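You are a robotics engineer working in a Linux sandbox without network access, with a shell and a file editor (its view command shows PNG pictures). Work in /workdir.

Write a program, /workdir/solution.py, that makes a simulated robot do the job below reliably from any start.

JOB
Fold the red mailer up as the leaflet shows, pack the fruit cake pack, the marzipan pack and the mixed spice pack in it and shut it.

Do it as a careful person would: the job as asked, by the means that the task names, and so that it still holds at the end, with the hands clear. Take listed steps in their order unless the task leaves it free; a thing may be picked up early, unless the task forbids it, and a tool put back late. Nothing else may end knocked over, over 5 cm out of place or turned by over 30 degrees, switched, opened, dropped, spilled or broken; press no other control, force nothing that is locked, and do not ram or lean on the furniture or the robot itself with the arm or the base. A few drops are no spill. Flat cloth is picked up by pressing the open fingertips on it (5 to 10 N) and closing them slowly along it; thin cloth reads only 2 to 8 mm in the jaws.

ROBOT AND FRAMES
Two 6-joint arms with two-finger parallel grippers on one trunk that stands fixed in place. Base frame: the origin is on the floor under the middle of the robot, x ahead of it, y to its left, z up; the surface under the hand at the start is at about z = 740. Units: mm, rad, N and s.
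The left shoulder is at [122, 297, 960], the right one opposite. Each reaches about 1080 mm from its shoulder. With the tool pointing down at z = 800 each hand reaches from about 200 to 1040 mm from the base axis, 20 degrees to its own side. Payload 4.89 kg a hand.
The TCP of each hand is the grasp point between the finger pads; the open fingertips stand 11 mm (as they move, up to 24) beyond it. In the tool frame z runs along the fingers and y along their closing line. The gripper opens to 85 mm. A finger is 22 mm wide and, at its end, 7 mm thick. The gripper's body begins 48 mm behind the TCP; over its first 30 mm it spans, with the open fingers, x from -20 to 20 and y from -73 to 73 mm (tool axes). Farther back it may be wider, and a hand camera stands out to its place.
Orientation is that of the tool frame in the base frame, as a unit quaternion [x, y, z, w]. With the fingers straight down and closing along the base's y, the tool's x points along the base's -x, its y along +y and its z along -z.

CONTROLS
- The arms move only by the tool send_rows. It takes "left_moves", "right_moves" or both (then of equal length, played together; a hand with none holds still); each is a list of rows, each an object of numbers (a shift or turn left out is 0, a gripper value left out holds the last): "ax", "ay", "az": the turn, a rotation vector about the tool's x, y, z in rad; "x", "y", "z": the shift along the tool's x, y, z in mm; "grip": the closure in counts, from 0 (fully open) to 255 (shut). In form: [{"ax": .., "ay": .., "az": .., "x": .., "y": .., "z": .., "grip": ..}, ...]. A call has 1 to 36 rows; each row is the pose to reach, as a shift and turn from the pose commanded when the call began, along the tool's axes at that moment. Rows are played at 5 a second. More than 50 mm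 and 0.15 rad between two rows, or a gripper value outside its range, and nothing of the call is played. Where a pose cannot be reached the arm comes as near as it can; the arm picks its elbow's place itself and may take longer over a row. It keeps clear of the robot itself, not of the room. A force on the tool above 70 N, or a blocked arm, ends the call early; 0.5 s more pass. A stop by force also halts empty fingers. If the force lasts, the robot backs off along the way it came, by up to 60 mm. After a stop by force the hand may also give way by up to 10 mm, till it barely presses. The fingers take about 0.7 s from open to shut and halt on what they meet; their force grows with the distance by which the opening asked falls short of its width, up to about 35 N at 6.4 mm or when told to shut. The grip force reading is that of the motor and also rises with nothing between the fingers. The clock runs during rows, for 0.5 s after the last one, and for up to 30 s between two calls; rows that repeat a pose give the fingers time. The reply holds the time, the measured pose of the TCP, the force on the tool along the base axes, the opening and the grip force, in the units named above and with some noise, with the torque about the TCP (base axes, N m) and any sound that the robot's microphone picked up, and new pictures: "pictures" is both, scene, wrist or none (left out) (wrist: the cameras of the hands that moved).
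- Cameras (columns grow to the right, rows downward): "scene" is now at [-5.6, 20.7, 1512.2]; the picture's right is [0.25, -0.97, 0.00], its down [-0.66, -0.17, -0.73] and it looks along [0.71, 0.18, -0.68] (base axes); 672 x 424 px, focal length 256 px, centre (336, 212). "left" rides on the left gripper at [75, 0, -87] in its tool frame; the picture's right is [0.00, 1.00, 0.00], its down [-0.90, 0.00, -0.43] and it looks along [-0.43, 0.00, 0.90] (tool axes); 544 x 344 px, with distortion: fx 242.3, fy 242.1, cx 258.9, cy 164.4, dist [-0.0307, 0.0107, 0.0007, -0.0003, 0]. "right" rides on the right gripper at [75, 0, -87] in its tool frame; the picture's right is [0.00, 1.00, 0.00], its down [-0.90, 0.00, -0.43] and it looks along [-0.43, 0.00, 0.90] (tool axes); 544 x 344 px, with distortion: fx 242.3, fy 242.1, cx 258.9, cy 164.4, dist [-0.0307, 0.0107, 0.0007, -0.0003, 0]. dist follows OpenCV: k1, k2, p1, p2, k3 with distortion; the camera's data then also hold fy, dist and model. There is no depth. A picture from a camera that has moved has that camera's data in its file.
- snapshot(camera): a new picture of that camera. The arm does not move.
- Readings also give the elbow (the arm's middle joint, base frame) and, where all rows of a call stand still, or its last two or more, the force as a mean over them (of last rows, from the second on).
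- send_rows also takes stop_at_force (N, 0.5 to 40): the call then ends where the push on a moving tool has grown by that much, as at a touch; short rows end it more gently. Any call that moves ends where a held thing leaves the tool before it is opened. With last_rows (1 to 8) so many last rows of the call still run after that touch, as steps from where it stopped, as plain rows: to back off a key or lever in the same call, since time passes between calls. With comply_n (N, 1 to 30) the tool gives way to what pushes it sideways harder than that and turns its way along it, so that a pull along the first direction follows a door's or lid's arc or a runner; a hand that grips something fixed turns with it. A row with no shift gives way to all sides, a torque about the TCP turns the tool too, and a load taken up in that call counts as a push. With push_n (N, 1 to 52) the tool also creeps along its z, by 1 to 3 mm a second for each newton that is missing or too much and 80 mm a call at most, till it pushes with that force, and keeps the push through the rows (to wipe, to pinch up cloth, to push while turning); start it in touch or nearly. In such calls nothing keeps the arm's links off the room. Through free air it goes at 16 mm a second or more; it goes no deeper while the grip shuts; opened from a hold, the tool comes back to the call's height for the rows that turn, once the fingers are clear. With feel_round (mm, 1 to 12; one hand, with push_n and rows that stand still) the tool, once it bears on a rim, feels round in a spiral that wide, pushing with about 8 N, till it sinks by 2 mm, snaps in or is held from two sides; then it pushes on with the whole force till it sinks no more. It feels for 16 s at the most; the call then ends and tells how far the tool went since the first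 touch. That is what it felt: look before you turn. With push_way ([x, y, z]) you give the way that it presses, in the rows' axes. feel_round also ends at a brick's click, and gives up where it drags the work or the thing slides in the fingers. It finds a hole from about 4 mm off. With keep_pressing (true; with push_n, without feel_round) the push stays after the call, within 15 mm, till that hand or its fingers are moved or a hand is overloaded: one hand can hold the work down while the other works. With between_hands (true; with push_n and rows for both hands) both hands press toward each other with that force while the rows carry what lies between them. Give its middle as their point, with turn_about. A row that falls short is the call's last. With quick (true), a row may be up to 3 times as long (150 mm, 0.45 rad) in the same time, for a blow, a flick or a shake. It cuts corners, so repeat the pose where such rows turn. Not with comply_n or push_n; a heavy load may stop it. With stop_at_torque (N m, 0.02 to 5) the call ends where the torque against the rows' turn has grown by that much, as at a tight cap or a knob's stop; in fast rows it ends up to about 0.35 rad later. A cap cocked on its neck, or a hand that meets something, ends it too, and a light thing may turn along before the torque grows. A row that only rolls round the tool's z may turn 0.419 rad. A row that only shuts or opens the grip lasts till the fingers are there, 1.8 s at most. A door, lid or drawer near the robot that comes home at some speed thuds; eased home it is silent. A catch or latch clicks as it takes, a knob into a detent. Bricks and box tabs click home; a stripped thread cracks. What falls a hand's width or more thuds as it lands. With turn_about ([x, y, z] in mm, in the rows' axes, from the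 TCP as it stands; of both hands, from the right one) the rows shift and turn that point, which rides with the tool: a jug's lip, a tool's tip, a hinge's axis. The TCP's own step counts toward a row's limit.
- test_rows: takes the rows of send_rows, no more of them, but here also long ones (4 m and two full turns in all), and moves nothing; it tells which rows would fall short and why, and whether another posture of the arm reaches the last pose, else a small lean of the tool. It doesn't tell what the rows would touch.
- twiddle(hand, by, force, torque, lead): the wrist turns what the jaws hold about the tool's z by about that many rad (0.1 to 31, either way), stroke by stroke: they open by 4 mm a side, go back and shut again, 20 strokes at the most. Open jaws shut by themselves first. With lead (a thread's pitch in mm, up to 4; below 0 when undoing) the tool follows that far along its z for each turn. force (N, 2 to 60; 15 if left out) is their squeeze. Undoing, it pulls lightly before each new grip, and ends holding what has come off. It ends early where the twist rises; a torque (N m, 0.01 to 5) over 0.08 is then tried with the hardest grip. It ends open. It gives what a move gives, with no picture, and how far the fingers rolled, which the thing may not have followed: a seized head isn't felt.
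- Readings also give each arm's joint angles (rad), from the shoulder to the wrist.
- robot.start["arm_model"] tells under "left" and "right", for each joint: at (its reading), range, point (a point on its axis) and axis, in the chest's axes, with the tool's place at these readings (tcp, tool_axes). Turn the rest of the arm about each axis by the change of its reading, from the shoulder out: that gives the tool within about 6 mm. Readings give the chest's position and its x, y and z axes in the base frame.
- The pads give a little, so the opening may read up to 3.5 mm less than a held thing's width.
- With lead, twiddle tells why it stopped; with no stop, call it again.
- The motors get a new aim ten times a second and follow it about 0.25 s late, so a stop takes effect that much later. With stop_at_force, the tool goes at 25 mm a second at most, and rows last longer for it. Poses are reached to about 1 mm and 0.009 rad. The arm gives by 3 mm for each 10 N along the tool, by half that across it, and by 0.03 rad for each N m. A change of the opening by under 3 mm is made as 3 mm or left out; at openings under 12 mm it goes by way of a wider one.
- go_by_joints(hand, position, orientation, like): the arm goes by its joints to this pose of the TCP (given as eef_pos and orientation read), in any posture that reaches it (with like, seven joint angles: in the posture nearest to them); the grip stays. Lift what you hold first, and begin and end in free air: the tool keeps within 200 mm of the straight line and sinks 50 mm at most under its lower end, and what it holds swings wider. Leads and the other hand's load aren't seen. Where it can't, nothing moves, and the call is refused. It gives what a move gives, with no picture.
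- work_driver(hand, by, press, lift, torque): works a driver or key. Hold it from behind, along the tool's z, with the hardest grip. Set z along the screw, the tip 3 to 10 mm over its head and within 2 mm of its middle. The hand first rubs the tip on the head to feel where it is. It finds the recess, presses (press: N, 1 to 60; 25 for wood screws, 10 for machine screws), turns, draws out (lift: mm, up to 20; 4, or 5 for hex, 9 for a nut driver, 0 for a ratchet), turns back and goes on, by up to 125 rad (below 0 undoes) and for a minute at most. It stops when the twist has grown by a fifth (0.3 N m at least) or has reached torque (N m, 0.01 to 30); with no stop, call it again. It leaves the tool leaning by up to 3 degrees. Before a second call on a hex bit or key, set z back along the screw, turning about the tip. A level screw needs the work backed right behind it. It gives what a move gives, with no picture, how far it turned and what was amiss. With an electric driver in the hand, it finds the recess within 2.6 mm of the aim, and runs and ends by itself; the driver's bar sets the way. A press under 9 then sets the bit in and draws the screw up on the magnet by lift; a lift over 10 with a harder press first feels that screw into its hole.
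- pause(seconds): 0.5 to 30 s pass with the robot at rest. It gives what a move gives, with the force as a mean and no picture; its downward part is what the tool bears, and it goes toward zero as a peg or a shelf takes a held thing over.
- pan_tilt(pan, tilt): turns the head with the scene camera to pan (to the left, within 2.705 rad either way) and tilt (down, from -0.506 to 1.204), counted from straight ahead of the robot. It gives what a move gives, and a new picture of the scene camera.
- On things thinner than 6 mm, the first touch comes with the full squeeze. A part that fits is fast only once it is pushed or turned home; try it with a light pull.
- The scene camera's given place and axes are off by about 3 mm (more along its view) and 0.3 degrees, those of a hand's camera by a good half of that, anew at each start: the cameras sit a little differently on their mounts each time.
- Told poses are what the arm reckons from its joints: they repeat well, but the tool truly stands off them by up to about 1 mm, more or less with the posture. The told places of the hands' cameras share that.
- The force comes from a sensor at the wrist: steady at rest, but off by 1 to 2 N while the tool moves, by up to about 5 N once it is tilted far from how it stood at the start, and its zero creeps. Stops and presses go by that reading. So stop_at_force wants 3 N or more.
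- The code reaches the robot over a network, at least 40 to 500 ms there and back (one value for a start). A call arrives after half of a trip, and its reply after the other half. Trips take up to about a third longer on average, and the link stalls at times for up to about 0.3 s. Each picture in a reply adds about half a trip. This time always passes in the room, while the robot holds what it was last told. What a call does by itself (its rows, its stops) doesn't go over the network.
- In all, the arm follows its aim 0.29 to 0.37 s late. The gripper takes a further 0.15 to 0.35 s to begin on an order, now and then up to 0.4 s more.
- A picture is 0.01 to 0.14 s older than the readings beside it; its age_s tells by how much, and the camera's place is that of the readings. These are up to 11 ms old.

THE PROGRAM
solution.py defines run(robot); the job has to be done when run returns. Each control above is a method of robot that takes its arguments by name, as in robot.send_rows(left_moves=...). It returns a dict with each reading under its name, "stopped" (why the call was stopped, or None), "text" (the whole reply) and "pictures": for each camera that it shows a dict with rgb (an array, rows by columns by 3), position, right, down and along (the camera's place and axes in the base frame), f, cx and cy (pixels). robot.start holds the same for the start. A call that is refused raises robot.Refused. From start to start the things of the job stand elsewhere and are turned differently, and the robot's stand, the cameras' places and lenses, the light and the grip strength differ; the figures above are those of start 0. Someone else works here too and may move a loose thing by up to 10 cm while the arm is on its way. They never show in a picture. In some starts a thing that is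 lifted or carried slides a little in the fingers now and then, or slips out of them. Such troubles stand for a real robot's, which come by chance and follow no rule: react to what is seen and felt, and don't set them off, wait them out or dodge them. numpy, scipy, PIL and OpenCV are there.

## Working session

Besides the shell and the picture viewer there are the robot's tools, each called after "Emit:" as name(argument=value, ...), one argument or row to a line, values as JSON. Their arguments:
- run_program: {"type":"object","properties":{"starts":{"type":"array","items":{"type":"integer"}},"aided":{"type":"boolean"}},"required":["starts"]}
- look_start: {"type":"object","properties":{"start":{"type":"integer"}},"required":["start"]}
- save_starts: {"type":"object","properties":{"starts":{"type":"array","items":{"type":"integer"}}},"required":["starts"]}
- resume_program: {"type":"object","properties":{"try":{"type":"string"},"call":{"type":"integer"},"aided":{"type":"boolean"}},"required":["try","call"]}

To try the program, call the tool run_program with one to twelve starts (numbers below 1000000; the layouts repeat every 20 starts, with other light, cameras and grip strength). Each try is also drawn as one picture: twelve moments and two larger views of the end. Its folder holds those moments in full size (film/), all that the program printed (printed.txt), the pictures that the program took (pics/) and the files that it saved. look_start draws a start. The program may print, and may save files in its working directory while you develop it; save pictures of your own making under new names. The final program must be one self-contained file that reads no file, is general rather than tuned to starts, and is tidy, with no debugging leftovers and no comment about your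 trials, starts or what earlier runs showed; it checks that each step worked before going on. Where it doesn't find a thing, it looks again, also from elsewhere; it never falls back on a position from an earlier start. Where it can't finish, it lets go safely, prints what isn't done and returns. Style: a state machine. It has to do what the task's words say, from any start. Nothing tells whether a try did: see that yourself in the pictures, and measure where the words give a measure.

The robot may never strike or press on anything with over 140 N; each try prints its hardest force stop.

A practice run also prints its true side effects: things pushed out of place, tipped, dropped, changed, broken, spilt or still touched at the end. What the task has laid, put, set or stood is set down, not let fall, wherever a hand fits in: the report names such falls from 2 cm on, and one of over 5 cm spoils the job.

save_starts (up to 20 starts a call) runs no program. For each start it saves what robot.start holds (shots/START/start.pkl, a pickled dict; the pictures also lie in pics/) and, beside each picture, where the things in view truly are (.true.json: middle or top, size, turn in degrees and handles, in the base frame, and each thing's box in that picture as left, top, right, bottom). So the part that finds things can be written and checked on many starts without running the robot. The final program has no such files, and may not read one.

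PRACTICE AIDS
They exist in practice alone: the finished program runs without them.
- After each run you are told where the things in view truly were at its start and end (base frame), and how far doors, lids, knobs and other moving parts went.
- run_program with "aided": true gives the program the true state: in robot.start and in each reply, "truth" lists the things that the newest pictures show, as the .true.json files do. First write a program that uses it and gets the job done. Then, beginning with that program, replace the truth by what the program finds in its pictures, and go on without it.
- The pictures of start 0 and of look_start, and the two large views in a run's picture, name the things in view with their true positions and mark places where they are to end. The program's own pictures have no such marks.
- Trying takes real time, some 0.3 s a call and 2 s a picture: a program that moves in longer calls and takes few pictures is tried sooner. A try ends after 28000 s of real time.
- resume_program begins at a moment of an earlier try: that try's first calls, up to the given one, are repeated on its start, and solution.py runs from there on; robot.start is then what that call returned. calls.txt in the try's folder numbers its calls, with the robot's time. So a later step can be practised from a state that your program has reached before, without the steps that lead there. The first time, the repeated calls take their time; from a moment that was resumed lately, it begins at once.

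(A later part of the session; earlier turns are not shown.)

View /workdir/m_scene.png

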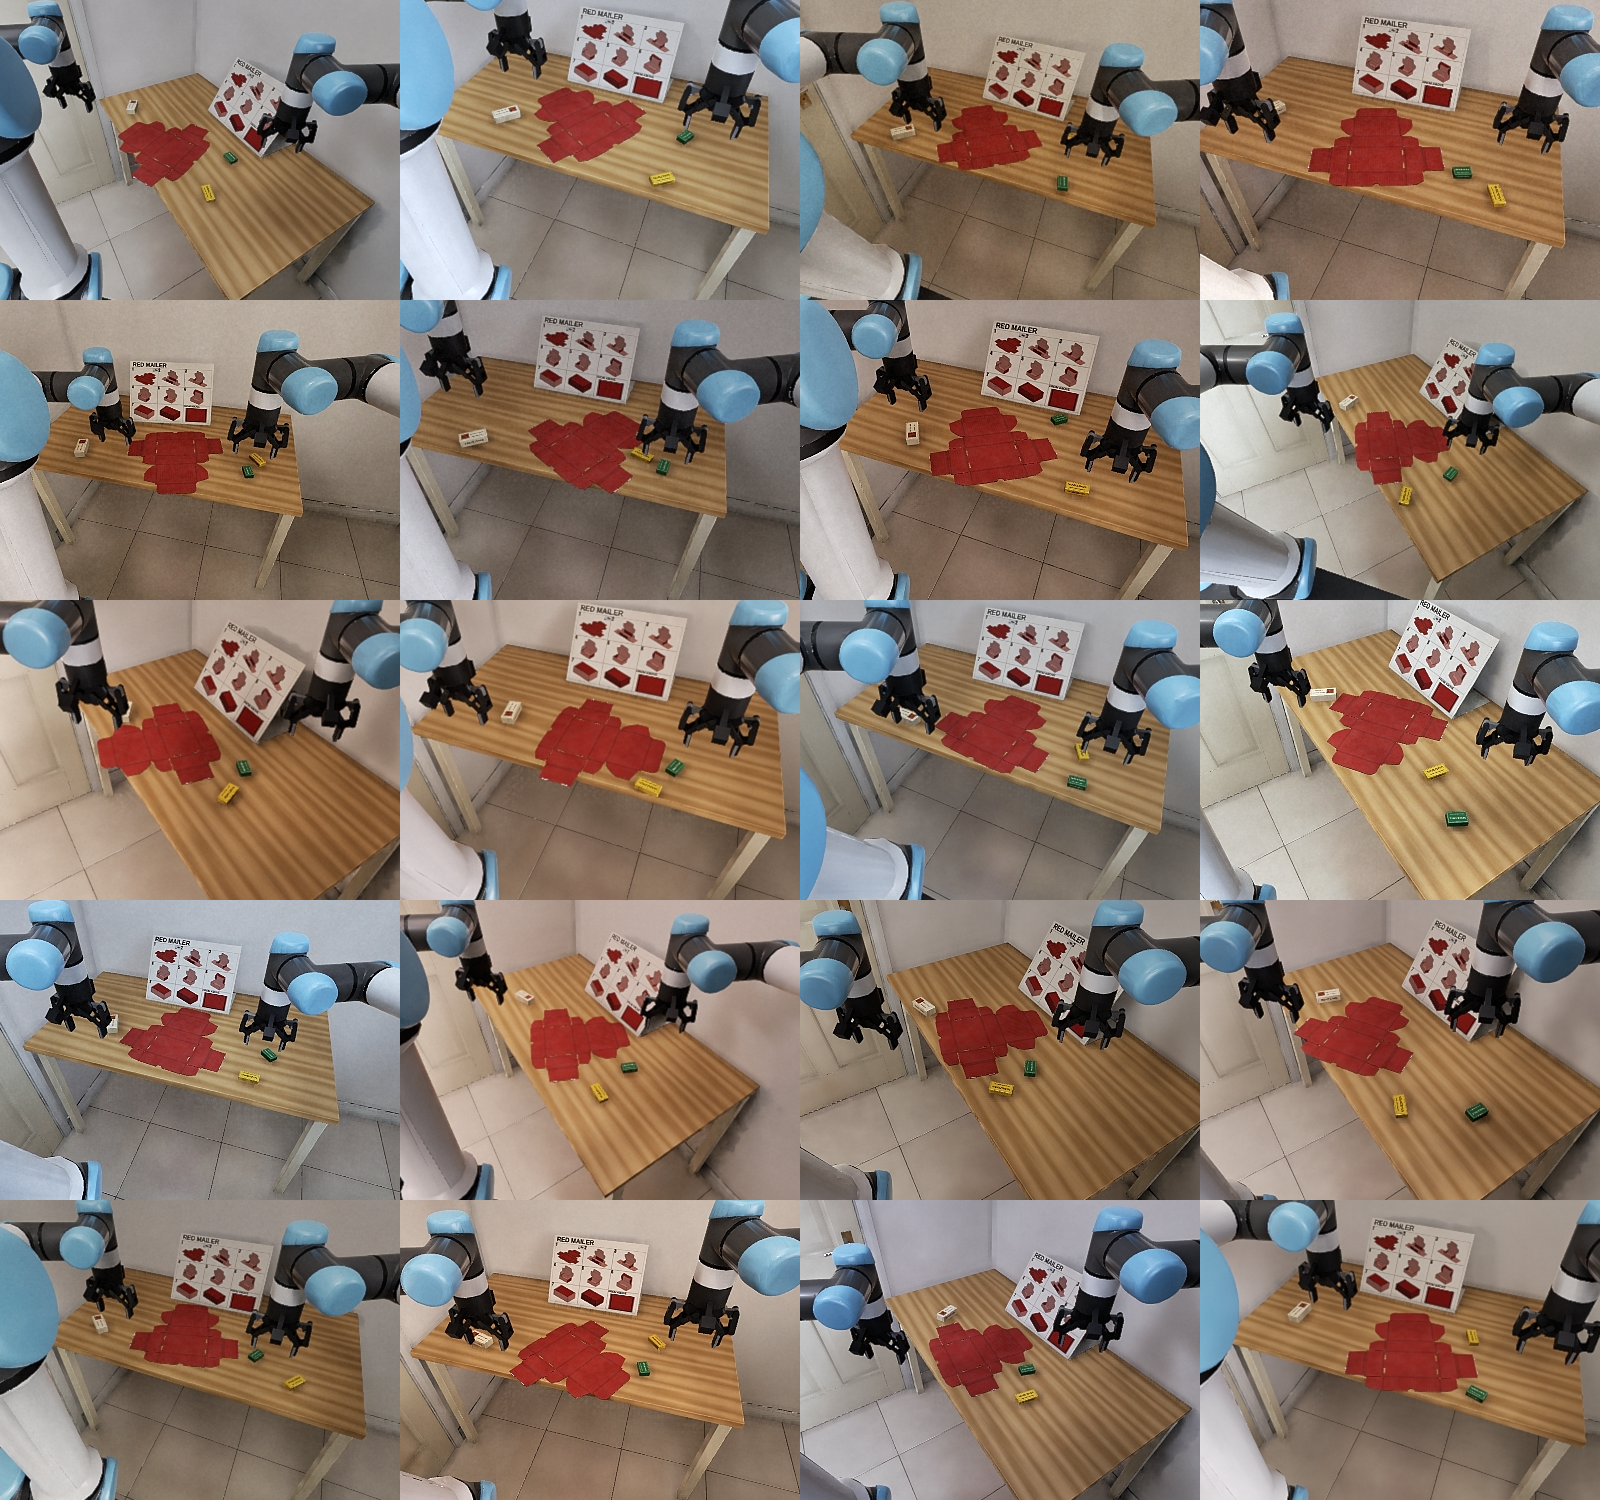

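```bash
mkdir -p /workdir/dev; cd /workdir; cat > dev/base.py <<'E'
import numpy as np, cv2, pickle, json
from scipy.spatial.transform import Rotation as Rot, Slerp
np.set_printoptions(precision=1, suppress=True, linewidth=160)
A=lambda *a: np.array(a,float)
def unit(v):
    v=np.asarray(v,float); return v/np.linalg.norm(v)
def frame(z,y):
    z=unit(z); y=np.asarray(y,float); y=unit(y-z*(y@z)); return np.column_stack([np.cross(y,z),y,z])
def frame_x(z,x):
    z=unit(z); x=np.asarray(x,float); x=unit(x-z*(x@z)); return np.column_stack([x,np.cross(z,x),z])
def rot(axis,deg): return Rot.from_rotvec(unit(axis)*np.radians(deg)).as_matrix()
DOWN=frame([0,0,-1],[0,1,0])
CAM_P=A(75,0,-87); CAM_R=np.column_stack([A(0,1,0),A(-.9019,0,-.432),A(-.432,0,.9019)])
def cam_pose(pos,look,right):
    z=unit(A(*look)-A(*pos)); x=np.asarray(right,float); x=unit(x-z*(x@z))
    Rc=np.column_stack([x,np.cross(z,x),z]); R=Rc@CAM_R.T
    return A(*pos)-R@CAM_P,R
class Bot:
    def __init__(s,robot):
        s.r=robot; s.last=robot.start; s.cmd={}; s.n=0
        for h in('left','right'): s.sync(h)
    def meas(s,h):
        return A(*s.last[h+'_eef_pos']),Rot.from_quat(s.last[h+'_orientation']).as_matrix()
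    def sync(s,h): s.cmd[h]=s.meas(h)
    def force(s,h): return A(*s.last[h+'_ft_force'])
    def rows(s,h,poses):
        p0,R0=s.cmd[h]; out=[]
        for p,R,g in poses:
            d=R0.T@(p-p0); w=Rot.from_matrix(R0.T@R).as_rotvec()
            row=dict(x=d[0],y=d[1],z=d[2],ax=w[0],ay=w[1],az=w[2])
            if g is not None: row['grip']=g
            out.append({k:float(v) for k,v in row.items()})
        return out
    def move(s,left=None,right=None,step=40,turn=.12,pictures='none',hold=0,**kw):
        """left/right: lists of (p,R,grip) waypoints; equal length when both given"""
        ways={h:w for h,w in(('left',left),('right',right)) if w}
        n=max(len(w) for w in ways.values()); cur={h:s.cmd[h] for h in ways}; seq={h:[] for h in ways}
        for i in range(n):
            tg={}
            for h,w in ways.items():
                q=w[min(i,len(w)-1)]
                tg[h]=(cur[h][0] if q[0] is None else A(*q[0]),cur[h][1] if q[1] is None else q[1],q[2] if len(q)>2 else None)
            k=1
            for h in ways:
                k=max(k,int(np.ceil(np.linalg.norm(tg[h][0]-cur[h][0])/step-1e-6)),int(np.ceil(Rot.from_matrix(cur[h][1].T@tg[h][1]).magnitude()/turn-1e-6)))
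            for h in ways:
                w=Rot.from_matrix(cur[h][1].T@tg[h][1]).as_rotvec()
                for j in range(1,k+1):
                    seq[h].append((cur[h][0]+(tg[h][0]-cur[h][0])*j/k,cur[h][1]@Rot.from_rotvec(w*j/k).as_matrix(),tg[h][2]))
                cur[h]=tg[h][:2]
        for h in ways: seq[h]+= [seq[h][-1]]*hold
        N=len(next(iter(seq.values()))); i=0
        while i<N:
            j=min(N,i+36)
            if j-i==36:
                for h in ways:
                    for m in range(i,j):
                        if Rot.from_matrix(s.cmd[h][1].T@seq[h][m][1]).magnitude()>2.8: j=min(j,m); break
            args={h+'_moves':s.rows(h,seq[h][i:j]) for h in ways}
            if j==N and pictures!='none': args['pictures']=pictures
            s.last=s.r.send_rows(**args,**kw); s.n+=1
            for h in ways: s.cmd[h]=seq[h][j-1][:2]
            if s.last['stopped']:
                print('STOP',s.last['stopped'])
                for h in ways: s.sync(h)
                break
            i=j
        return s.last
    def report(s,tag=''):
        o=f"[{tag}] t={s.last['time_s']}"
        for h in('left','right'):
            p,R=s.meas(h); e=p-s.cmd[h][0]; a=np.degrees(Rot.from_matrix(s.cmd[h][1].T@R).magnitude())
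            o+=f" | {h[0]} p={p} err={e} {a:.1f}deg F={s.force(h)} w={s.last[h+'_gripper_width']}"
        extra=[l for l in s.last['text'].split('\n') if not l.startswith(('left_','right_','chest','head','time_s'))]
        print(o,extra if extra else '')
    def snap(s,cam,name=None):
        r=s.r.snapshot(camera=cam)
        return r['pictures'][cam]
def truth(r):
    t=r.get('truth')
    if isinstance(t,dict): t=t.get('things',t)
    return {x['name']:x for x in t}
E
cat > dev/e1.py <<'E'
def run(robot):
    b=Bot(robot)
    print(robot.start.get('truth'))
    T=truth(robot.start); m=T['red mailer']; c=A(*m['centre']); yaw=m['yaw']
    Rm=rot([0,0,1],yaw); u,v=Rm[:,0],Rm[:,1]
    b.move(right=[(A(500,-300,1050),DOWN)],left=[(b.cmd['left'][0],DOWN,0)])
    for (a,bb,hh) in [(0,80,400),(0,-40,230),(-130,0,200),(130,0,200),(0,170,230),(-90,170,200),(90,170,200),(-110,-70,160),(-110,70,160)]:
        t=c+u*a+v*bb
        p,R=cam_pose(t+A(0,0,hh)-v*hh*0.25,t,u*-1)
        r=b.move(left=[(p,R)],pictures='wrist',hold=1); b.report(str((a,bb)))
        print(r.keys()) if a==0 and bb==80 else 0
        print([ (x) for x in truth(r).values()]) if a==0 and bb==80 else 0
    t=c+v*400+A(0,0,130)
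    for d,hh in[(330,220),(230,200)]:
        p,R=cam_pose(c+v*(400-d)+A(0,0,130+hh),t,-u)
        r=b.move(left=[(p,R)],pictures='both',hold=1); b.report()
E
cat dev/base.py dev/e1.py > solution.py
```

```text
(no output)
```

Emit:
run_program(
  starts=[3],
  aided=true,
)

```text
start 3: the program ran to its end; ended at 27 s after 12 calls; force stops 0; side effects: none; picture: runs/003_start3/film.png
truly, at the start (base frame, mm): red mailer middle [741.0, 312.0, 741.0], turned -70.0 degrees; fruit cake pack middle [850.0, 771.0, 755.0], turned -26.0 degrees; red mailer inside top [745.0, 313.0, 743.0], turned -70.0 degrees; marzipan pack middle [705.0, -71.0, 749.0], turned -158.0 degrees; mixed spice pack middle [764.0, 38.0, 750.0], turned -70.0 degrees; red mailer left front ear middle [620.0, 391.0, 741.0], turned to -0.0 degrees (shut 90.0, open 0.0); red mailer right front ear middle [699.0, 173.0, 741.0], turned to -0.0 degrees (shut 90.0, open 0.0); red mailer right inner wall middle [805.0, 136.0, 741.0], turned to 0.0 degrees (shut 90.0, open 0.0); red mailer left inner wall middle [678.0, 487.0, 741.0], turned to 0.0 degrees (shut 90.0, open 0.0); red mailer right wall top middle [794.0, 166.0, 741.0], turned to 0.0 degrees (shut 90.0, open 0.0); red mailer left wall top middle [688.0, 457.0, 741.0], turned to 0.0 degrees (shut 90.0, open 0.0); red mailer right outer wall middle [783.0, 197.0, 741.0], turned to -0.0 degrees (shut 90.0, open 0.0); red mailer left outer wall middle [699.0, 427.0, 741.0], turned to -0.0 degrees (shut 90.0, open 0.0); red mailer front wall middle [659.0, 282.0, 741.0], turned to 0.0 degrees (shut 90.0, open 0.0)
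truly, at the end (base frame, mm): red mailer middle [741.0, 312.0, 741.0], turned -70.0 degrees; fruit cake pack middle [850.0, 771.0, 755.0], turned -26.0 degrees; red mailer inside top [745.0, 313.0, 743.0], turned -70.0 degrees; marzipan pack middle [705.0, -71.0, 749.0], turned -158.0 degrees; mixed spice pack middle [764.0, 38.0, 750.0], turned -70.0 degrees; red mailer tuck flap middle [983.0, 399.0, 741.0], turned to -0.0 degrees (shut 90.0, open 0.0); mailer leaflet middle [1173.0, 331.0, 873.0], turned -89.0 degrees; red mailer lid middle [905.0, 371.0, 741.0], turned to -0.0 degrees (shut 90.0, open 0.0); red mailer left lid wing middle [871.0, 469.0, 741.0], turned to 0.0 degrees (shut 90.0, open 0.0); red mailer right lid wing middle [942.0, 274.0, 741.0], turned to 0.0 degrees (shut 90.0, open 0.0); red mailer back wall middle [824.0, 342.0, 741.0], turned to -0.0 degrees (shut 90.0, open 0.0); red mailer left back ear middle [783.0, 450.0, 741.0], turned to 0.0 degrees (shut 90.0, open 0.0); red mailer right back ear middle [862.0, 232.0, 741.0], turned to 0.0 degrees (shut 90.0, open 0.0); red mailer left outer wall middle [699.0, 427.0, 741.0], turned to -0.0 degrees (shut 90.0, open 0.0); red mailer left wall top middle [688.0, 457.0, 741.0], turned to 0.0 degrees (shut 90.0, open 0.0); red mailer left inner wall middle [678.0, 487.0, 741.0], turned to 0.0 degrees (shut 90.0, open 0.0)
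truly, parts that move: red mailer left front ear turns from 90 (shut) to 0 (open) degrees: -0 at the start, -0 to -0 on the way, -0 at the end; red mailer right front ear turns from 90 (shut) to 0 (open) degrees: -0 at the start, -0 to -0 on the way, -0 at the end; red mailer right inner wall turns from 90 (shut) to 0 (open) degrees: 0 at the start, 0 to 0 on the way, 0 at the end; red mailer left inner wall turns from 90 (shut) to 0 (open) degrees: 0 at the start, 0 to 0 on the way, 0 at the end; red mailer right wall top turns from 90 (shut) to 0 (open) degrees: 0 at the start, 0 to 0 on the way, 0 at the end; red mailer left wall top turns from 90 (shut) to 0 (open) degrees: 0 at the start, 0 to 0 on the way, 0 at the end; red mailer right outer wall turns from 90 (shut) to 0 (open) degrees: -0 at the start, -0 to -0 on the way, -0 at the end; red mailer left outer wall turns from 90 (shut) to 0 (open) degrees: -0 at the start, -0 to -0 on the way, -0 at the end
  0.6  0. ] 0.0deg F=[-0.3  0.3 -0.1] w=85.1 ["left joints allow a turn about the tool's z of: [3.316, -2.618]"]
[(-130, 0)] t=9.2 | l p=[702.1 436.9 840.3] err=[-0.1  0.7 -0.4] 0.3deg F=[-0.4 -0.1 -0.1] w=85.1 | r p=[ 499.8 -299.3 1050. ] err=[-0.2  0.7  0. ] 0.0deg F=[0.  0.3 0.1] w=85.1 ["left joints allow a turn about the tool's z of: [3.142, -2.967]"]
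[(130, 0)] t=11.8 | l p=[790.9 191.6 840.2] err=[-0.2 -0.3 -0.5] 0.3deg F=[ 0.1  0.6 -0.7] w=85.1 | r p=[ 499.7 -299.6 1050. ] err=[-0.3  0.4  0. ] 0.1deg F=[-0.2  0.3 -0.4] w=85.1 ["left joints allow a turn about the tool's z of: [3.491, -2.618]"]
[(0, 170)] t=14.0 | l p=[898.3 370.4 870.2] err=[-1.1  0.8 -0.5] 0.3deg F=[ 0.  -0.2 -0.3] w=85.1 | r p=[ 500.1 -299.  1050. ] err=[0.1 1.  0. ] 0.0deg F=[-0.2  0.6  0.1] w=85.1 ["left joints allow a turn about the tool's z of: [3.142, -2.793]"]
[(-90, 170)] t=15.7 | l p=[875.4 457.8 840.1] err=[-0.3  1.  -0.6] 0.3deg F=[ 0.1 -0.2 -0.3] w=85.1 | r p=[ 500.  -299.1 1050. ] err=[0.  0.9 0. ] 0.0deg F=[-0.4  0.4  0.1] w=85.1 ["left joints allow a turn about the tool's z of: [3.142, -2.793]"]
[(90, 170)] t=17.7 | l p=[924.8 317.7 840.2] err=[-12.4  30.1  -0.5] 0.4deg F=[0.2 0.  0.1] w=85.1 | r p=[ 499.8 -299.5 1050.1] err=[-0.2  0.5  0.1] 0.1deg F=[ 0.2 -0.2 -0.1] w=85.1 ['left hand out of reach, approached as far as the arm can: row 5 (row 5: joint 3 at its end (1 is at the shoulder); short by 32.0 mm and 0.0 rad)', "left joints allow a turn about the tool's z of: [3.316, -2.618]"]
[(-110, -70)] t=20.6 | l p=[640.7 427.1 798.5] err=[-12.   30.2  -2.2] 0.4deg F=[ 0.2  0.2 -0.1] w=85.1 | r p=[ 499.9 -299.3 1050. ] err=[-0.1  0.7  0. ] 0.0deg F=[-0.2  0.1  0. ] w=85.1 ["left joints allow a turn about the tool's z of: [3.142, -2.967]"]
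[(-110, 70)] t=22.5 | l p=[771.8 474.8 799.5] err=[-12.4  30.   -1.2] 0.3deg F=[-0.2 -0.1  0.1] w=85.1 | r p=[ 499.9 -299.4 1050.1] err=[-0.1  0.6  0.1] 0.1deg F=[0.  0.4 0. ] w=85.1 ["left joints allow a turn about the tool's z of: [3.142, -2.967]"]
[] t=25.2 | l p=[ 895.8  403.1 1053.7] err=[-13.3  29.9  -0.8] 0.2deg F=[ 0.7 -0.7 -1.2] w=85.1 | r p=[ 499.9 -299.4 1050. ] err=[-0.1  0.6  0. ] 0.1deg F=[-0.2  0.8 -0.2] w=85.1 ["left joints allow a turn about the tool's z of: [3.142, -2.793]"]
[] t=26.9 | l p=[ 984.6  435.9 1020.4] err=[-13.3  30.4  -0.5] 0.5deg F=[ 0.2 -0.1 -1.1] w=85.1 | r p=[ 499.9 -299.5 1050. ] err=[-0.1  0.5  0. ] 0.1deg F=[-0.3  0.7 -0.2] w=85.1 ["left joints allow a turn about the tool's z of: [3.142, -2.793]"]
```

```bash
cd /workdir/runs/003_start3; ls . pics film; cat calls.txt | cut -c1-200; head -c 6000 printed.txt
```

```text
.:
calls.txt
film
film.png
pics
printed.txt
solution.py

film:
00_0s.png
01_5s.png
02_5s.png
03_12s.png
04_12s.png
05_18s.png
06_18s.png
07_25s.png
08_25s.png
09_27s.png
10_27s.png
11_27s.png

pics:
000_left.json
000_left.png
000_right.json
000_right.png
000_scene.json
000_scene.png
002_left.json
002_left.png
004_left.json
004_left.png
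005_left.json
005_left.png
006_left.json
006_left.png
008_left.json
008_left.png
009_left.json
009_left.png
010_left.json
010_left.png
012_left.json
012_left.png
013_left.json
013_left.png
014_left.json
014_left.png
014_scene.json
014_scene.png
015_left.json
015_left.png
015_scene.json
015_scene.png
1 2.2 s send_rows
2 5.2 s send_rows
3 7.2 s send_rows
4 9.2 s send_rows
5 11.8 s send_rows
6 14.0 s send_rows
7 15.7 s send_rows
8 17.7 s send_rows
9 20.6 s send_rows
10 22.5 s send_rows
11 25.2 s send_rows
12 26.9 s send_rows
[{'name': 'red mailer', 'centre': [741.0, 312.0, 741.0], 'size': [186.0, 118.0, 3.0], 'yaw': -70.0, 'tilt': 0, 'foot_top_z': [740.0, 743.0]}, {'name': 'fruit cake pack', 'centre': [850.0, 771.0, 755.0], 'size': [96.0, 44.0, 30.0], 'yaw': -26.0, 'tilt': 0, 'foot_top_z': [740.0, 770.0]}, {'name': 'red mailer inside', 'top': [745.0, 313.0, 743.0], 'size': [142.0, 91.0], 'yaw': -70.0}, {'name': 'marzipan pack', 'centre': [705.0, -71.0, 749.0], 'size': [72.0, 34.0, 18.0], 'yaw': -158.0, 'tilt': 0, 'foot_top_z': [740.0, 758.0]}, {'name': 'mixed spice pack', 'centre': [764.0, 38.0, 750.0], 'size': [56.0, 36.0, 20.0], 'yaw': -70.0, 'tilt': 0, 'foot_top_z': [740.0, 760.0]}, {'name': 'red mailer left front ear', 'centre': [620.0, 391.0, 741.0], 'handles': [[617.0, 412.0, 741.0]], 'moves': 'turns', 'axis': [0.94, 0.34, 0.0], 'pivot': [627.0, 366.0, 741.0], 'now': -0.0, 'shut_open': [90.0, 0.0]}, {'name': 'red mailer right front ear', 'centre': [699.0, 173.0, 741.0], 'handles': [[710.0, 155.0, 741.0]], 'moves': 'turns', 'axis': [-0.94, -0.34, 0.0], 'pivot': [689.0, 197.0, 741.0], 'now': -0.0, 'shut_open': [90.0, 0.0]}, {'name': 'red mailer right inner wall', 'centre': [805.0, 136.0, 741.0], 'handles': [[812.0, 117.0, 741.0]], 'moves': 'turns', 'axis': [-0.94, -0.34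, 0.0], 'pivot': [795.0, 163.0, 741.0], 'now': 0.0, 'shut_open': [90.0, 0.0]}, {'name': 'red mailer left inner wall', 'centre': [678.0, 487.0, 741.0], 'handles': [[671.0, 507.0, 741.0]], 'moves': 'turns', 'axis': [0.94, 0.34, 0.0], 'pivot': [687.0, 460.0, 741.0], 'now': 0.0, 'shut_open': [90.0, 0.0]}, {'name': 'red mailer right wall top', 'centre': [794.0, 166.0, 741.0], 'moves': 'turns', 'axis': [-0.94, -0.34, 0.0], 'pivot': [793.0, 169.0, 741.0], 'now': 0.0, 'shut_open': [90.0, 0.0]}, {'name': 'red mailer left wall top', 'centre': [688.0, 457.0, 741.0], 'moves': 'turns', 'axis': [0.94, 0.34, 0.0], 'pivot': [690.0, 454.0, 741.0], 'now': 0.0, 'shut_open': [90.0, 0.0]}, {'name': 'red mailer right outer wall', 'centre': [783.0, 197.0, 741.0], 'moves': 'turns', 'axis': [-0.94, -0.34, 0.0], 'pivot': [773.0, 224.0, 741.0], 'now': -0.0, 'shut_open': [90.0, 0.0]}, {'name': 'red mailer left outer wall', 'centre': [699.0, 427.0, 741.0], 'moves': 'turns', 'axis': [0.94, 0.34, 0.0], 'pivot': [709.0, 399.0, 741.0], 'now': -0.0, 'shut_open': [90.0, 0.0]}, {'name': 'red mailer front wall', 'centre': [659.0, 282.0, 741.0], 'moves': 'turns', 'axis': [-0.34, 0.94, 0.0], 'pivot': [686.0, 292.0, 741.0], 'now': 0.0, 'shut_open': [90.0, 0.0]}]
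[(0, 80)] t=5.2 | l p=[ 774.2  324.5 1039.8] err=[-0.7  0.2 -0.9] 0.3deg F=[ 0.2 -0.2 -0.2] w=85.1 | r p=[ 499.7 -299.4 1050. ] err=[-0.3  0.6  0. ] 0.1deg F=[-0.3  0.5  0.1] w=85.1 ["left joints allow a turn about the tool's z of: [3.316, -2.793]"]
dict_keys(['stopped', 'text', 'time_s', 'left_eef_pos', 'left_orientation', 'left_ft_force', 'left_ft_torque', 'left_gripper_width', 'left_finger_force', 'left_joint angles', 'left_elbow', 'right_eef_pos', 'right_orientation', 'right_ft_force', 'right_ft_torque', 'right_gripper_width', 'right_finger_force', 'right_joint angles', 'right_elbow', "left joints allow a turn about the tool's z of", 'chest position', 'chest axes', 'head pan, tilt', 'truth', 'pictures'])
[{'name': 'red mailer', 'centre': [741.0, 312.0, 741.0], 'size': [186.0, 118.0, 3.0], 'yaw': -70.0, 'tilt': 0, 'foot_top_z': [740.0, 743.0]}, {'name': 'fruit cake pack', 'centre': [850.0, 771.0, 755.0], 'size': [96.0, 44.0, 30.0], 'yaw': -26.0, 'tilt': 0, 'foot_top_z': [740.0, 770.0]}, {'name': 'red mailer inside', 'top': [745.0, 313.0, 743.0], 'size': [142.0, 91.0], 'yaw': -70.0}, {'name': 'marzipan pack', 'centre': [705.0, -71.0, 749.0], 'size': [72.0, 34.0, 18.0], 'yaw': -158.0, 'tilt': 0, 'foot_top_z': [740.0, 758.0]}, {'name': 'mixed spice pack', 'centre': [764.0, 38.0, 750.0], 'size': [56.0, 36.0, 20.0], 'yaw': -70.0, 'tilt': 0, 'foot_top_z': [740.0, 760.0]}, {'name': 'red mailer back wall', 'centre': [824.0, 342.0, 741.0], 'moves': 'turns', 'axis': [0.34, -0.94, 0.0], 'pivot': [797.0, 332.0, 741.0], 'now': -0.0, 'shut_open': [90.0, 0.0]}, {'name': 'red mailer front wall', 'centre': [659.0, 282.0, 741.0], 'moves': 'turns', 'axis': [-0.34, 0.94, 0.0], 'pivot': [686.0, 292.0, 741.0], 'now': 0.0, 'shut_open': [90.0, 0.0]}, {'name': 'red mailer left back ear', 'centre':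 [783.0, 450.0, 741.0], 'handles': [[772.0, 469.0, 741.0]], 'moves': 'turns', 'axis': [0.94, 0.34, 0.0], 'pivot': [794.0, 426.0, 741.0], 'now': 0.0, 'shut_open': [90.0, 0.0]}, {'name': 'red mailer left outer wall', 'centre': [699.0, 427.0, 741.0], 'moves': 'turns', 'axis': [0.94, 0.34, 0.0], 'pivot': [709.0, 399.0, 741.0], 'now': -0.0, 'shut_open': [90.0, 0.0]}, {'name': 'red mailer right back ear', 'centre': [862.0, 232.0, 741.0], 'handles': [[866.0, 211.0, 741.0]], 'moves': 'turns', 'axis': [-0.94, -0.34, 0.0], 'pivot': [855.0, 257.0, 741.0], 'now': 0.0, 'shut_open': [90.0, 0.0]}, {'name': 'red mailer right outer wall', 'centre': [783.0, 197.0, 741.0], 'moves': 'turns', 'axis': [-0.94, -0.34, 0.0], 'pivot': [773.0, 224.0, 741.0], 'now': -0.0, 'shut_open': [90.0, 0.0]}, {'name': 'red mailer lid', 'centre': [905.0, 371.0, 741.0], 'moves': 'turns', 'axis': [0.34, -0.94, 0.0], 'pivot': [851.0, 352.0, 741.0], 'now': -0.0, 'shut_open': [90.0, 0.0]}, {'name': 'red mailer left wall top', 'centre': [688.0, 457.0, 741.0], 'moves': 'turns', 'axis': [0.94, 0.34, 0.0], 'pivot': [690.0, 454.0, 741.0], 'now': 0.0, 'shut_open': [90.0, 0.0]}, {'name': 'red mailer right wall top', 'centre': [794.0, 166.0, 741.0], 'moves': 'turns', 'axis': [-0.94, -0.34, 0.0], 'pivot': [793.0, 169.0, 741.0], 'now': 0.0, 'shut_open': [90.0, 0.0]}, {'name': 'red mailer left front ear', 'centre': [620.0, 391.0, 741.0], 'handles': [[617.0, 412.0, 741.0]], 'moves': 'turns', 'axis': [0.94, 0.34, 0.0], 'pivot': [627.0, 366.0, 741.0], 'now': -0.0, 'shut_open': [90.0, 0.0]}, {'name': 'red mailer right front ear', 'centre': [699.0, 173.0, 741.0], 'handles': [[710.0, 155.0, 741.0]], 'moves': 't
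```

View /workdir/runs/003_start3/film.png

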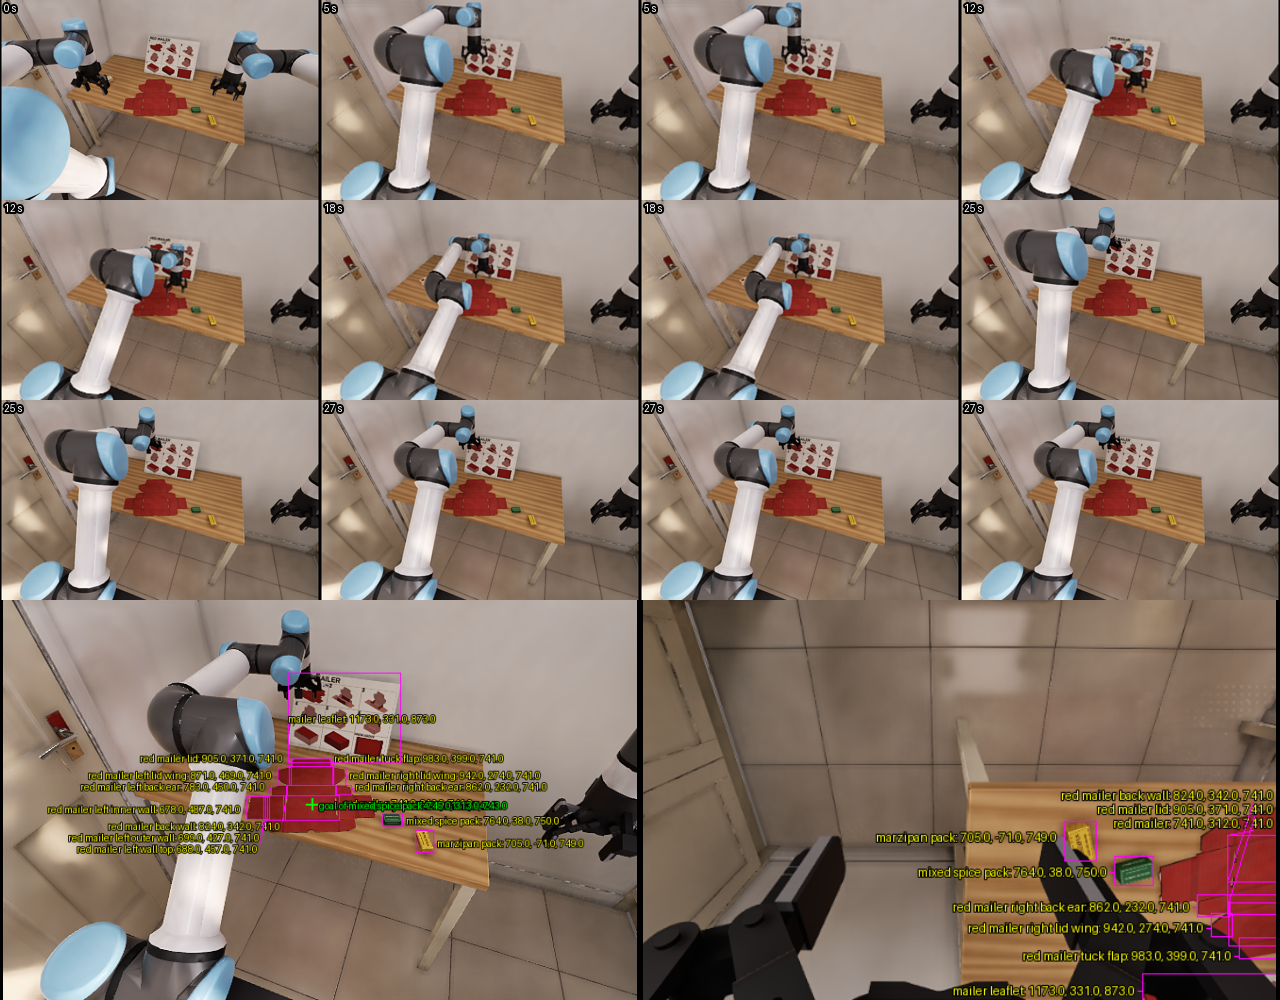

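```bash
cd /workdir; cat > dev/mont.py <<'E'
import sys,numpy as np
from PIL import Image,ImageDraw
out,cols,scale=sys.argv[1],int(sys.argv[2]),float(sys.argv[3])
ims=[]
for f in sys.argv[4:]:
    im=Image.open(f).convert('RGB'); im=im.resize((int(im.width*scale),int(im.height*scale)),Image.LANCZOS)
    ImageDraw.Draw(im).text((3,3),'/'.join(f.split('/')[-1:]),fill=(0,255,255)); ims.append(im)
w=max(i.width for i in ims);h=max(i.height for i in ims);rows=(len(ims)+cols-1)//cols
M=Image.new('RGB',(w*cols,h*rows))
for k,im in enumerate(ims): M.paste(im,((k%cols)*w,(k//cols)*h))
M.save(out)
E
python3 - <<'E'
from PIL import Image
im=Image.open('runs/003_start3/pics/015_left.png').rotate(180); im.resize((im.width*3,im.height*3),Image.LANCZOS).save('v1.png')
E
python3 dev/mont.py v2.png 3 1 runs/003_start3/pics/0{02,04,05,06,08,09,10,12,13}_left.png
```

```text
(no output)
```

View /workdir/v1.png

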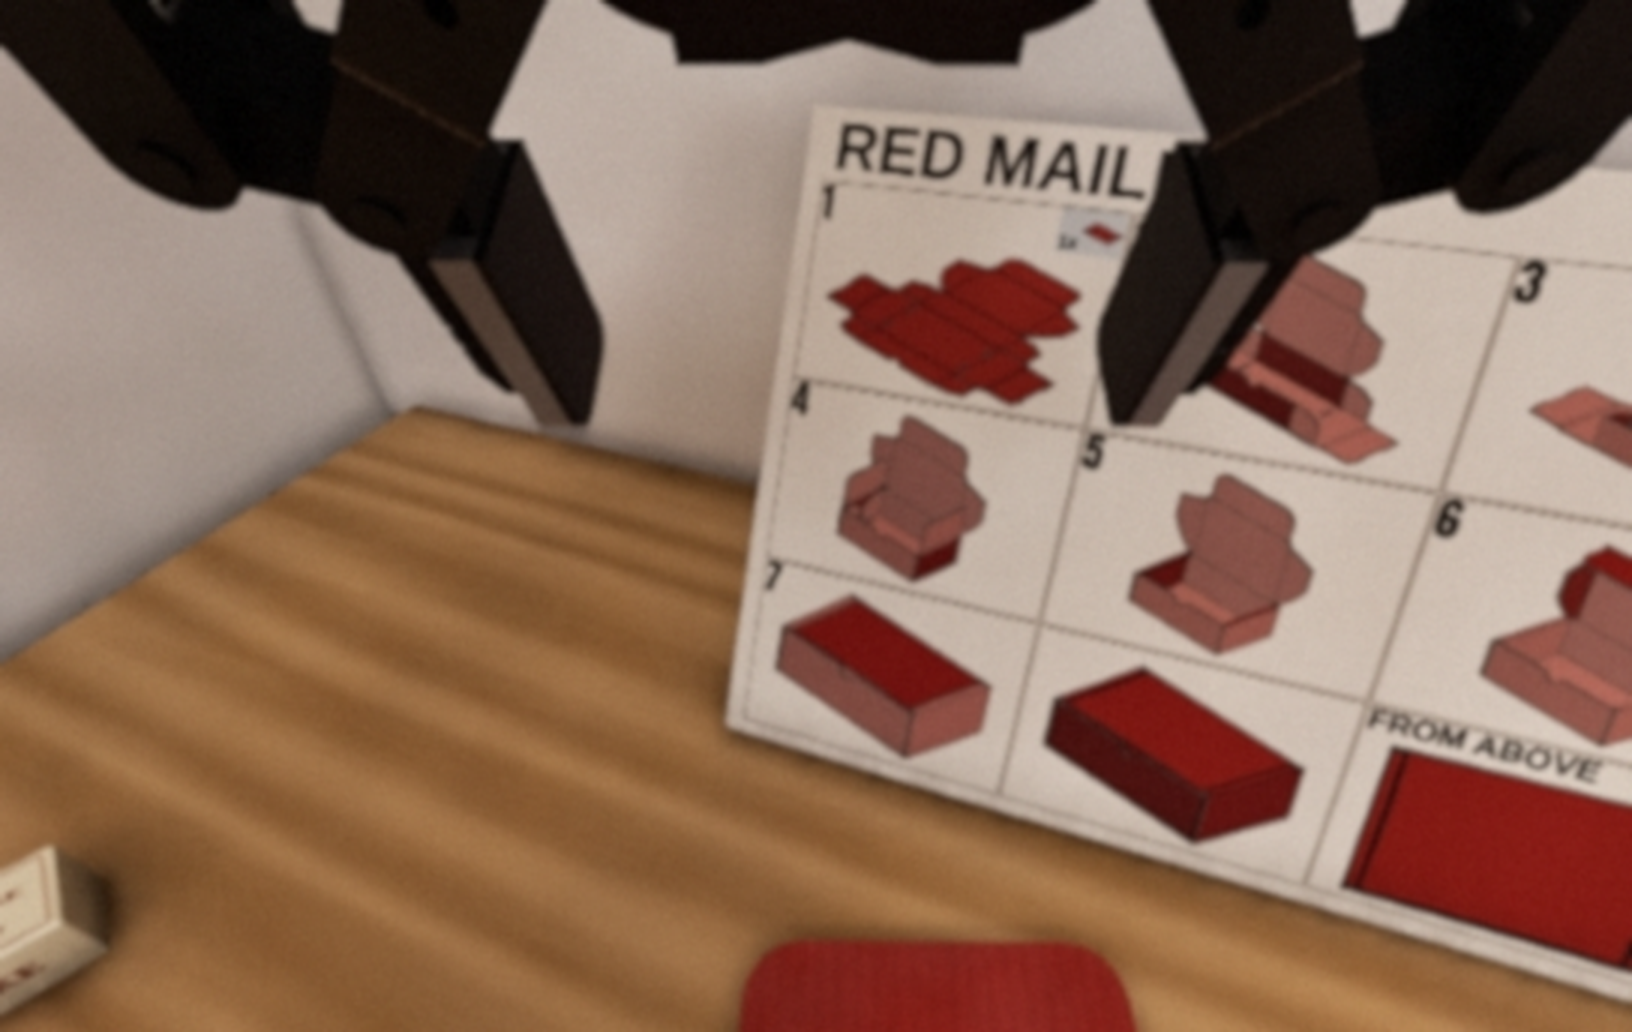

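View /workdir/v2.png

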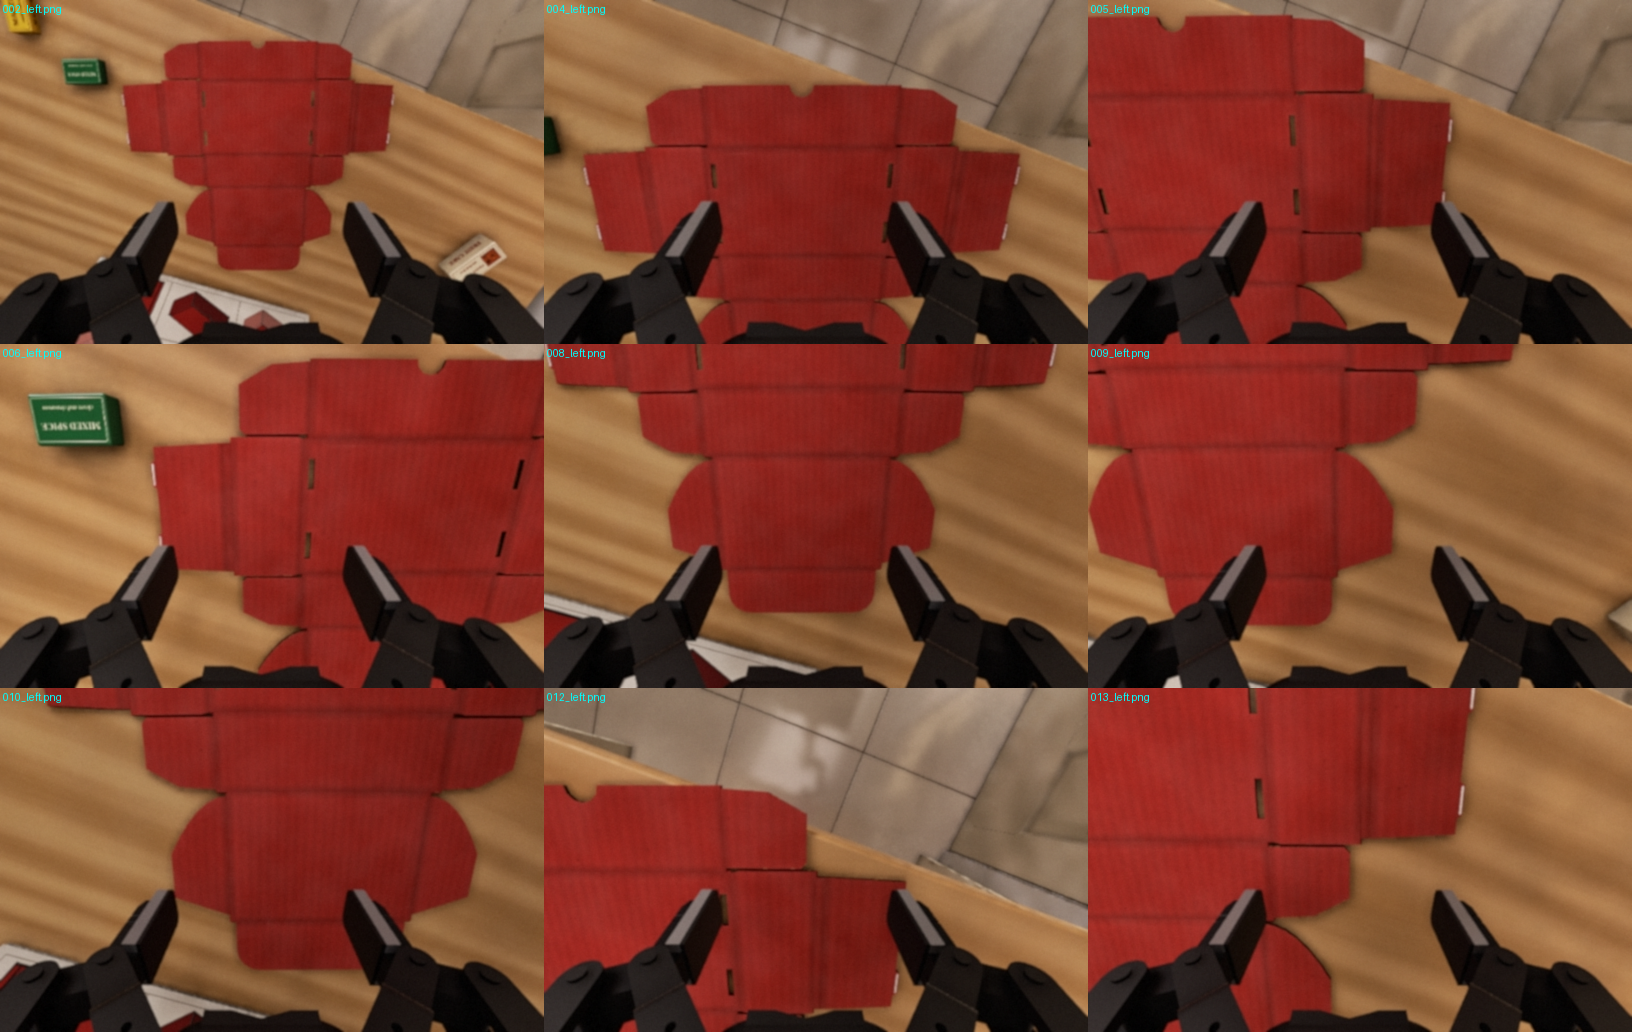

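```bash
cd /workdir; cat > dev/vis.py <<'E'
import numpy as np, cv2, json, pickle
from PIL import Image
def load(path):
    d=json.load(open(path.replace('.png','.json'))); d['rgb']=np.array(Image.open(path).convert('RGB'))
    for k in('position','right','down','along'): d[k]=np.array(d[k],float)
    return d
def project(c,P):
    d=np.asarray(P,float)-c['position']; z=d@c['along']; x=d@c['right']/z; y=d@c['down']/z
    if 'dist' in c:
        k1,k2,p1,p2,k3=c['dist']; r=x*x+y*y; f=1+k1*r+k2*r*r+k3*r**3
        x,y=x*f+2*p1*x*y+p2*(r+2*x*x),y*f+p1*(r+2*y*y)+2*p2*x*y
    return np.stack([c['cx']+c['f']*x,c['cy']+c.get('fy',c['f'])*y],-1),z
def ortho(c,o,u,v,ur,vr,s):
    U,V=np.meshgrid(np.arange(ur[0],ur[1],1/s),np.arange(vr[1],vr[0],-1/s))
    P=o+U[...,None]*u+V[...,None]*v
    px,z=project(c,P); px[z<1]=-99
    return cv2.remap(c['rgb'],px[...,0].astype('f4'),px[...,1].astype('f4'),cv2.INTER_CUBIC)
def grid(im,ur,vr,s,step=20,col=(0,255,255)):
    im=im.copy(); o=im.copy()
    for a in range(int(np.ceil(ur[0]/step))*step,ur[1],step):
        x=int((a-ur[0])*s); cv2.line(o,(x,0),(x,im.shape[0]),col,1); cv2.putText(im,str(a),(x+1,10),0,.33,col)
    for a in range(int(np.ceil(vr[0]/step))*step,vr[1],step):
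        y=int((vr[1]-a)*s); cv2.line(o,(0,y),(im.shape[1],y),col,1); cv2.putText(im,str(a),(1,y-1),0,.33,col)
    return cv2.addWeighted(im,.8,o,.2,0)
E
python3 - <<'E'
import sys; sys.path.insert(0,'dev')
from vis import *
y=np.radians(-70.1); u=np.array([np.cos(y),np.sin(y),0]); v=np.array([-np.sin(y),np.cos(y),0]); o=np.array([741.3,312,743.])
ur=(-230,10);vr=(-130,100);s=4
a=grid(ortho(load('runs/003_start3/pics/005_left.png'),o,u,v,ur,(-130,130),s),ur,(-130,130),s)
b=grid(ortho(load('runs/003_start3/pics/010_left.png'),o,u,v,(-160,20),(40,300),s),(-160,20),(40,300),s)
Image.fromarray(np.hstack([a,b])).save('v1.png')
ims=[]
for i in range(20):
    st=pickle.load(open(f'shots/{i}/start.pkl','rb'))
    im=ortho(st['pictures']['scene'],np.array([0,0,740.]),np.array([0,-1.,0]),np.array([1.,0,0]),(-1000,600),(100,1500),.25)
    im=grid(im,(-1000,600),(100,1500),.25,200)
    for yy in(420,-420):
        cv2.circle(im,(int((-yy+1000)*.25),int((1500-60)*.25)),int(880*.25),(0,255,0),1)
    cv2.putText(im,str(i),(180,30),0,.8,(255,255,0),2)
    ims.append(im)
Image.fromarray(np.vstack([np.hstack(ims[r*4:r*4+4]) for r in range(5)])).save('v2.png')
E
```

```text
(no output)
```

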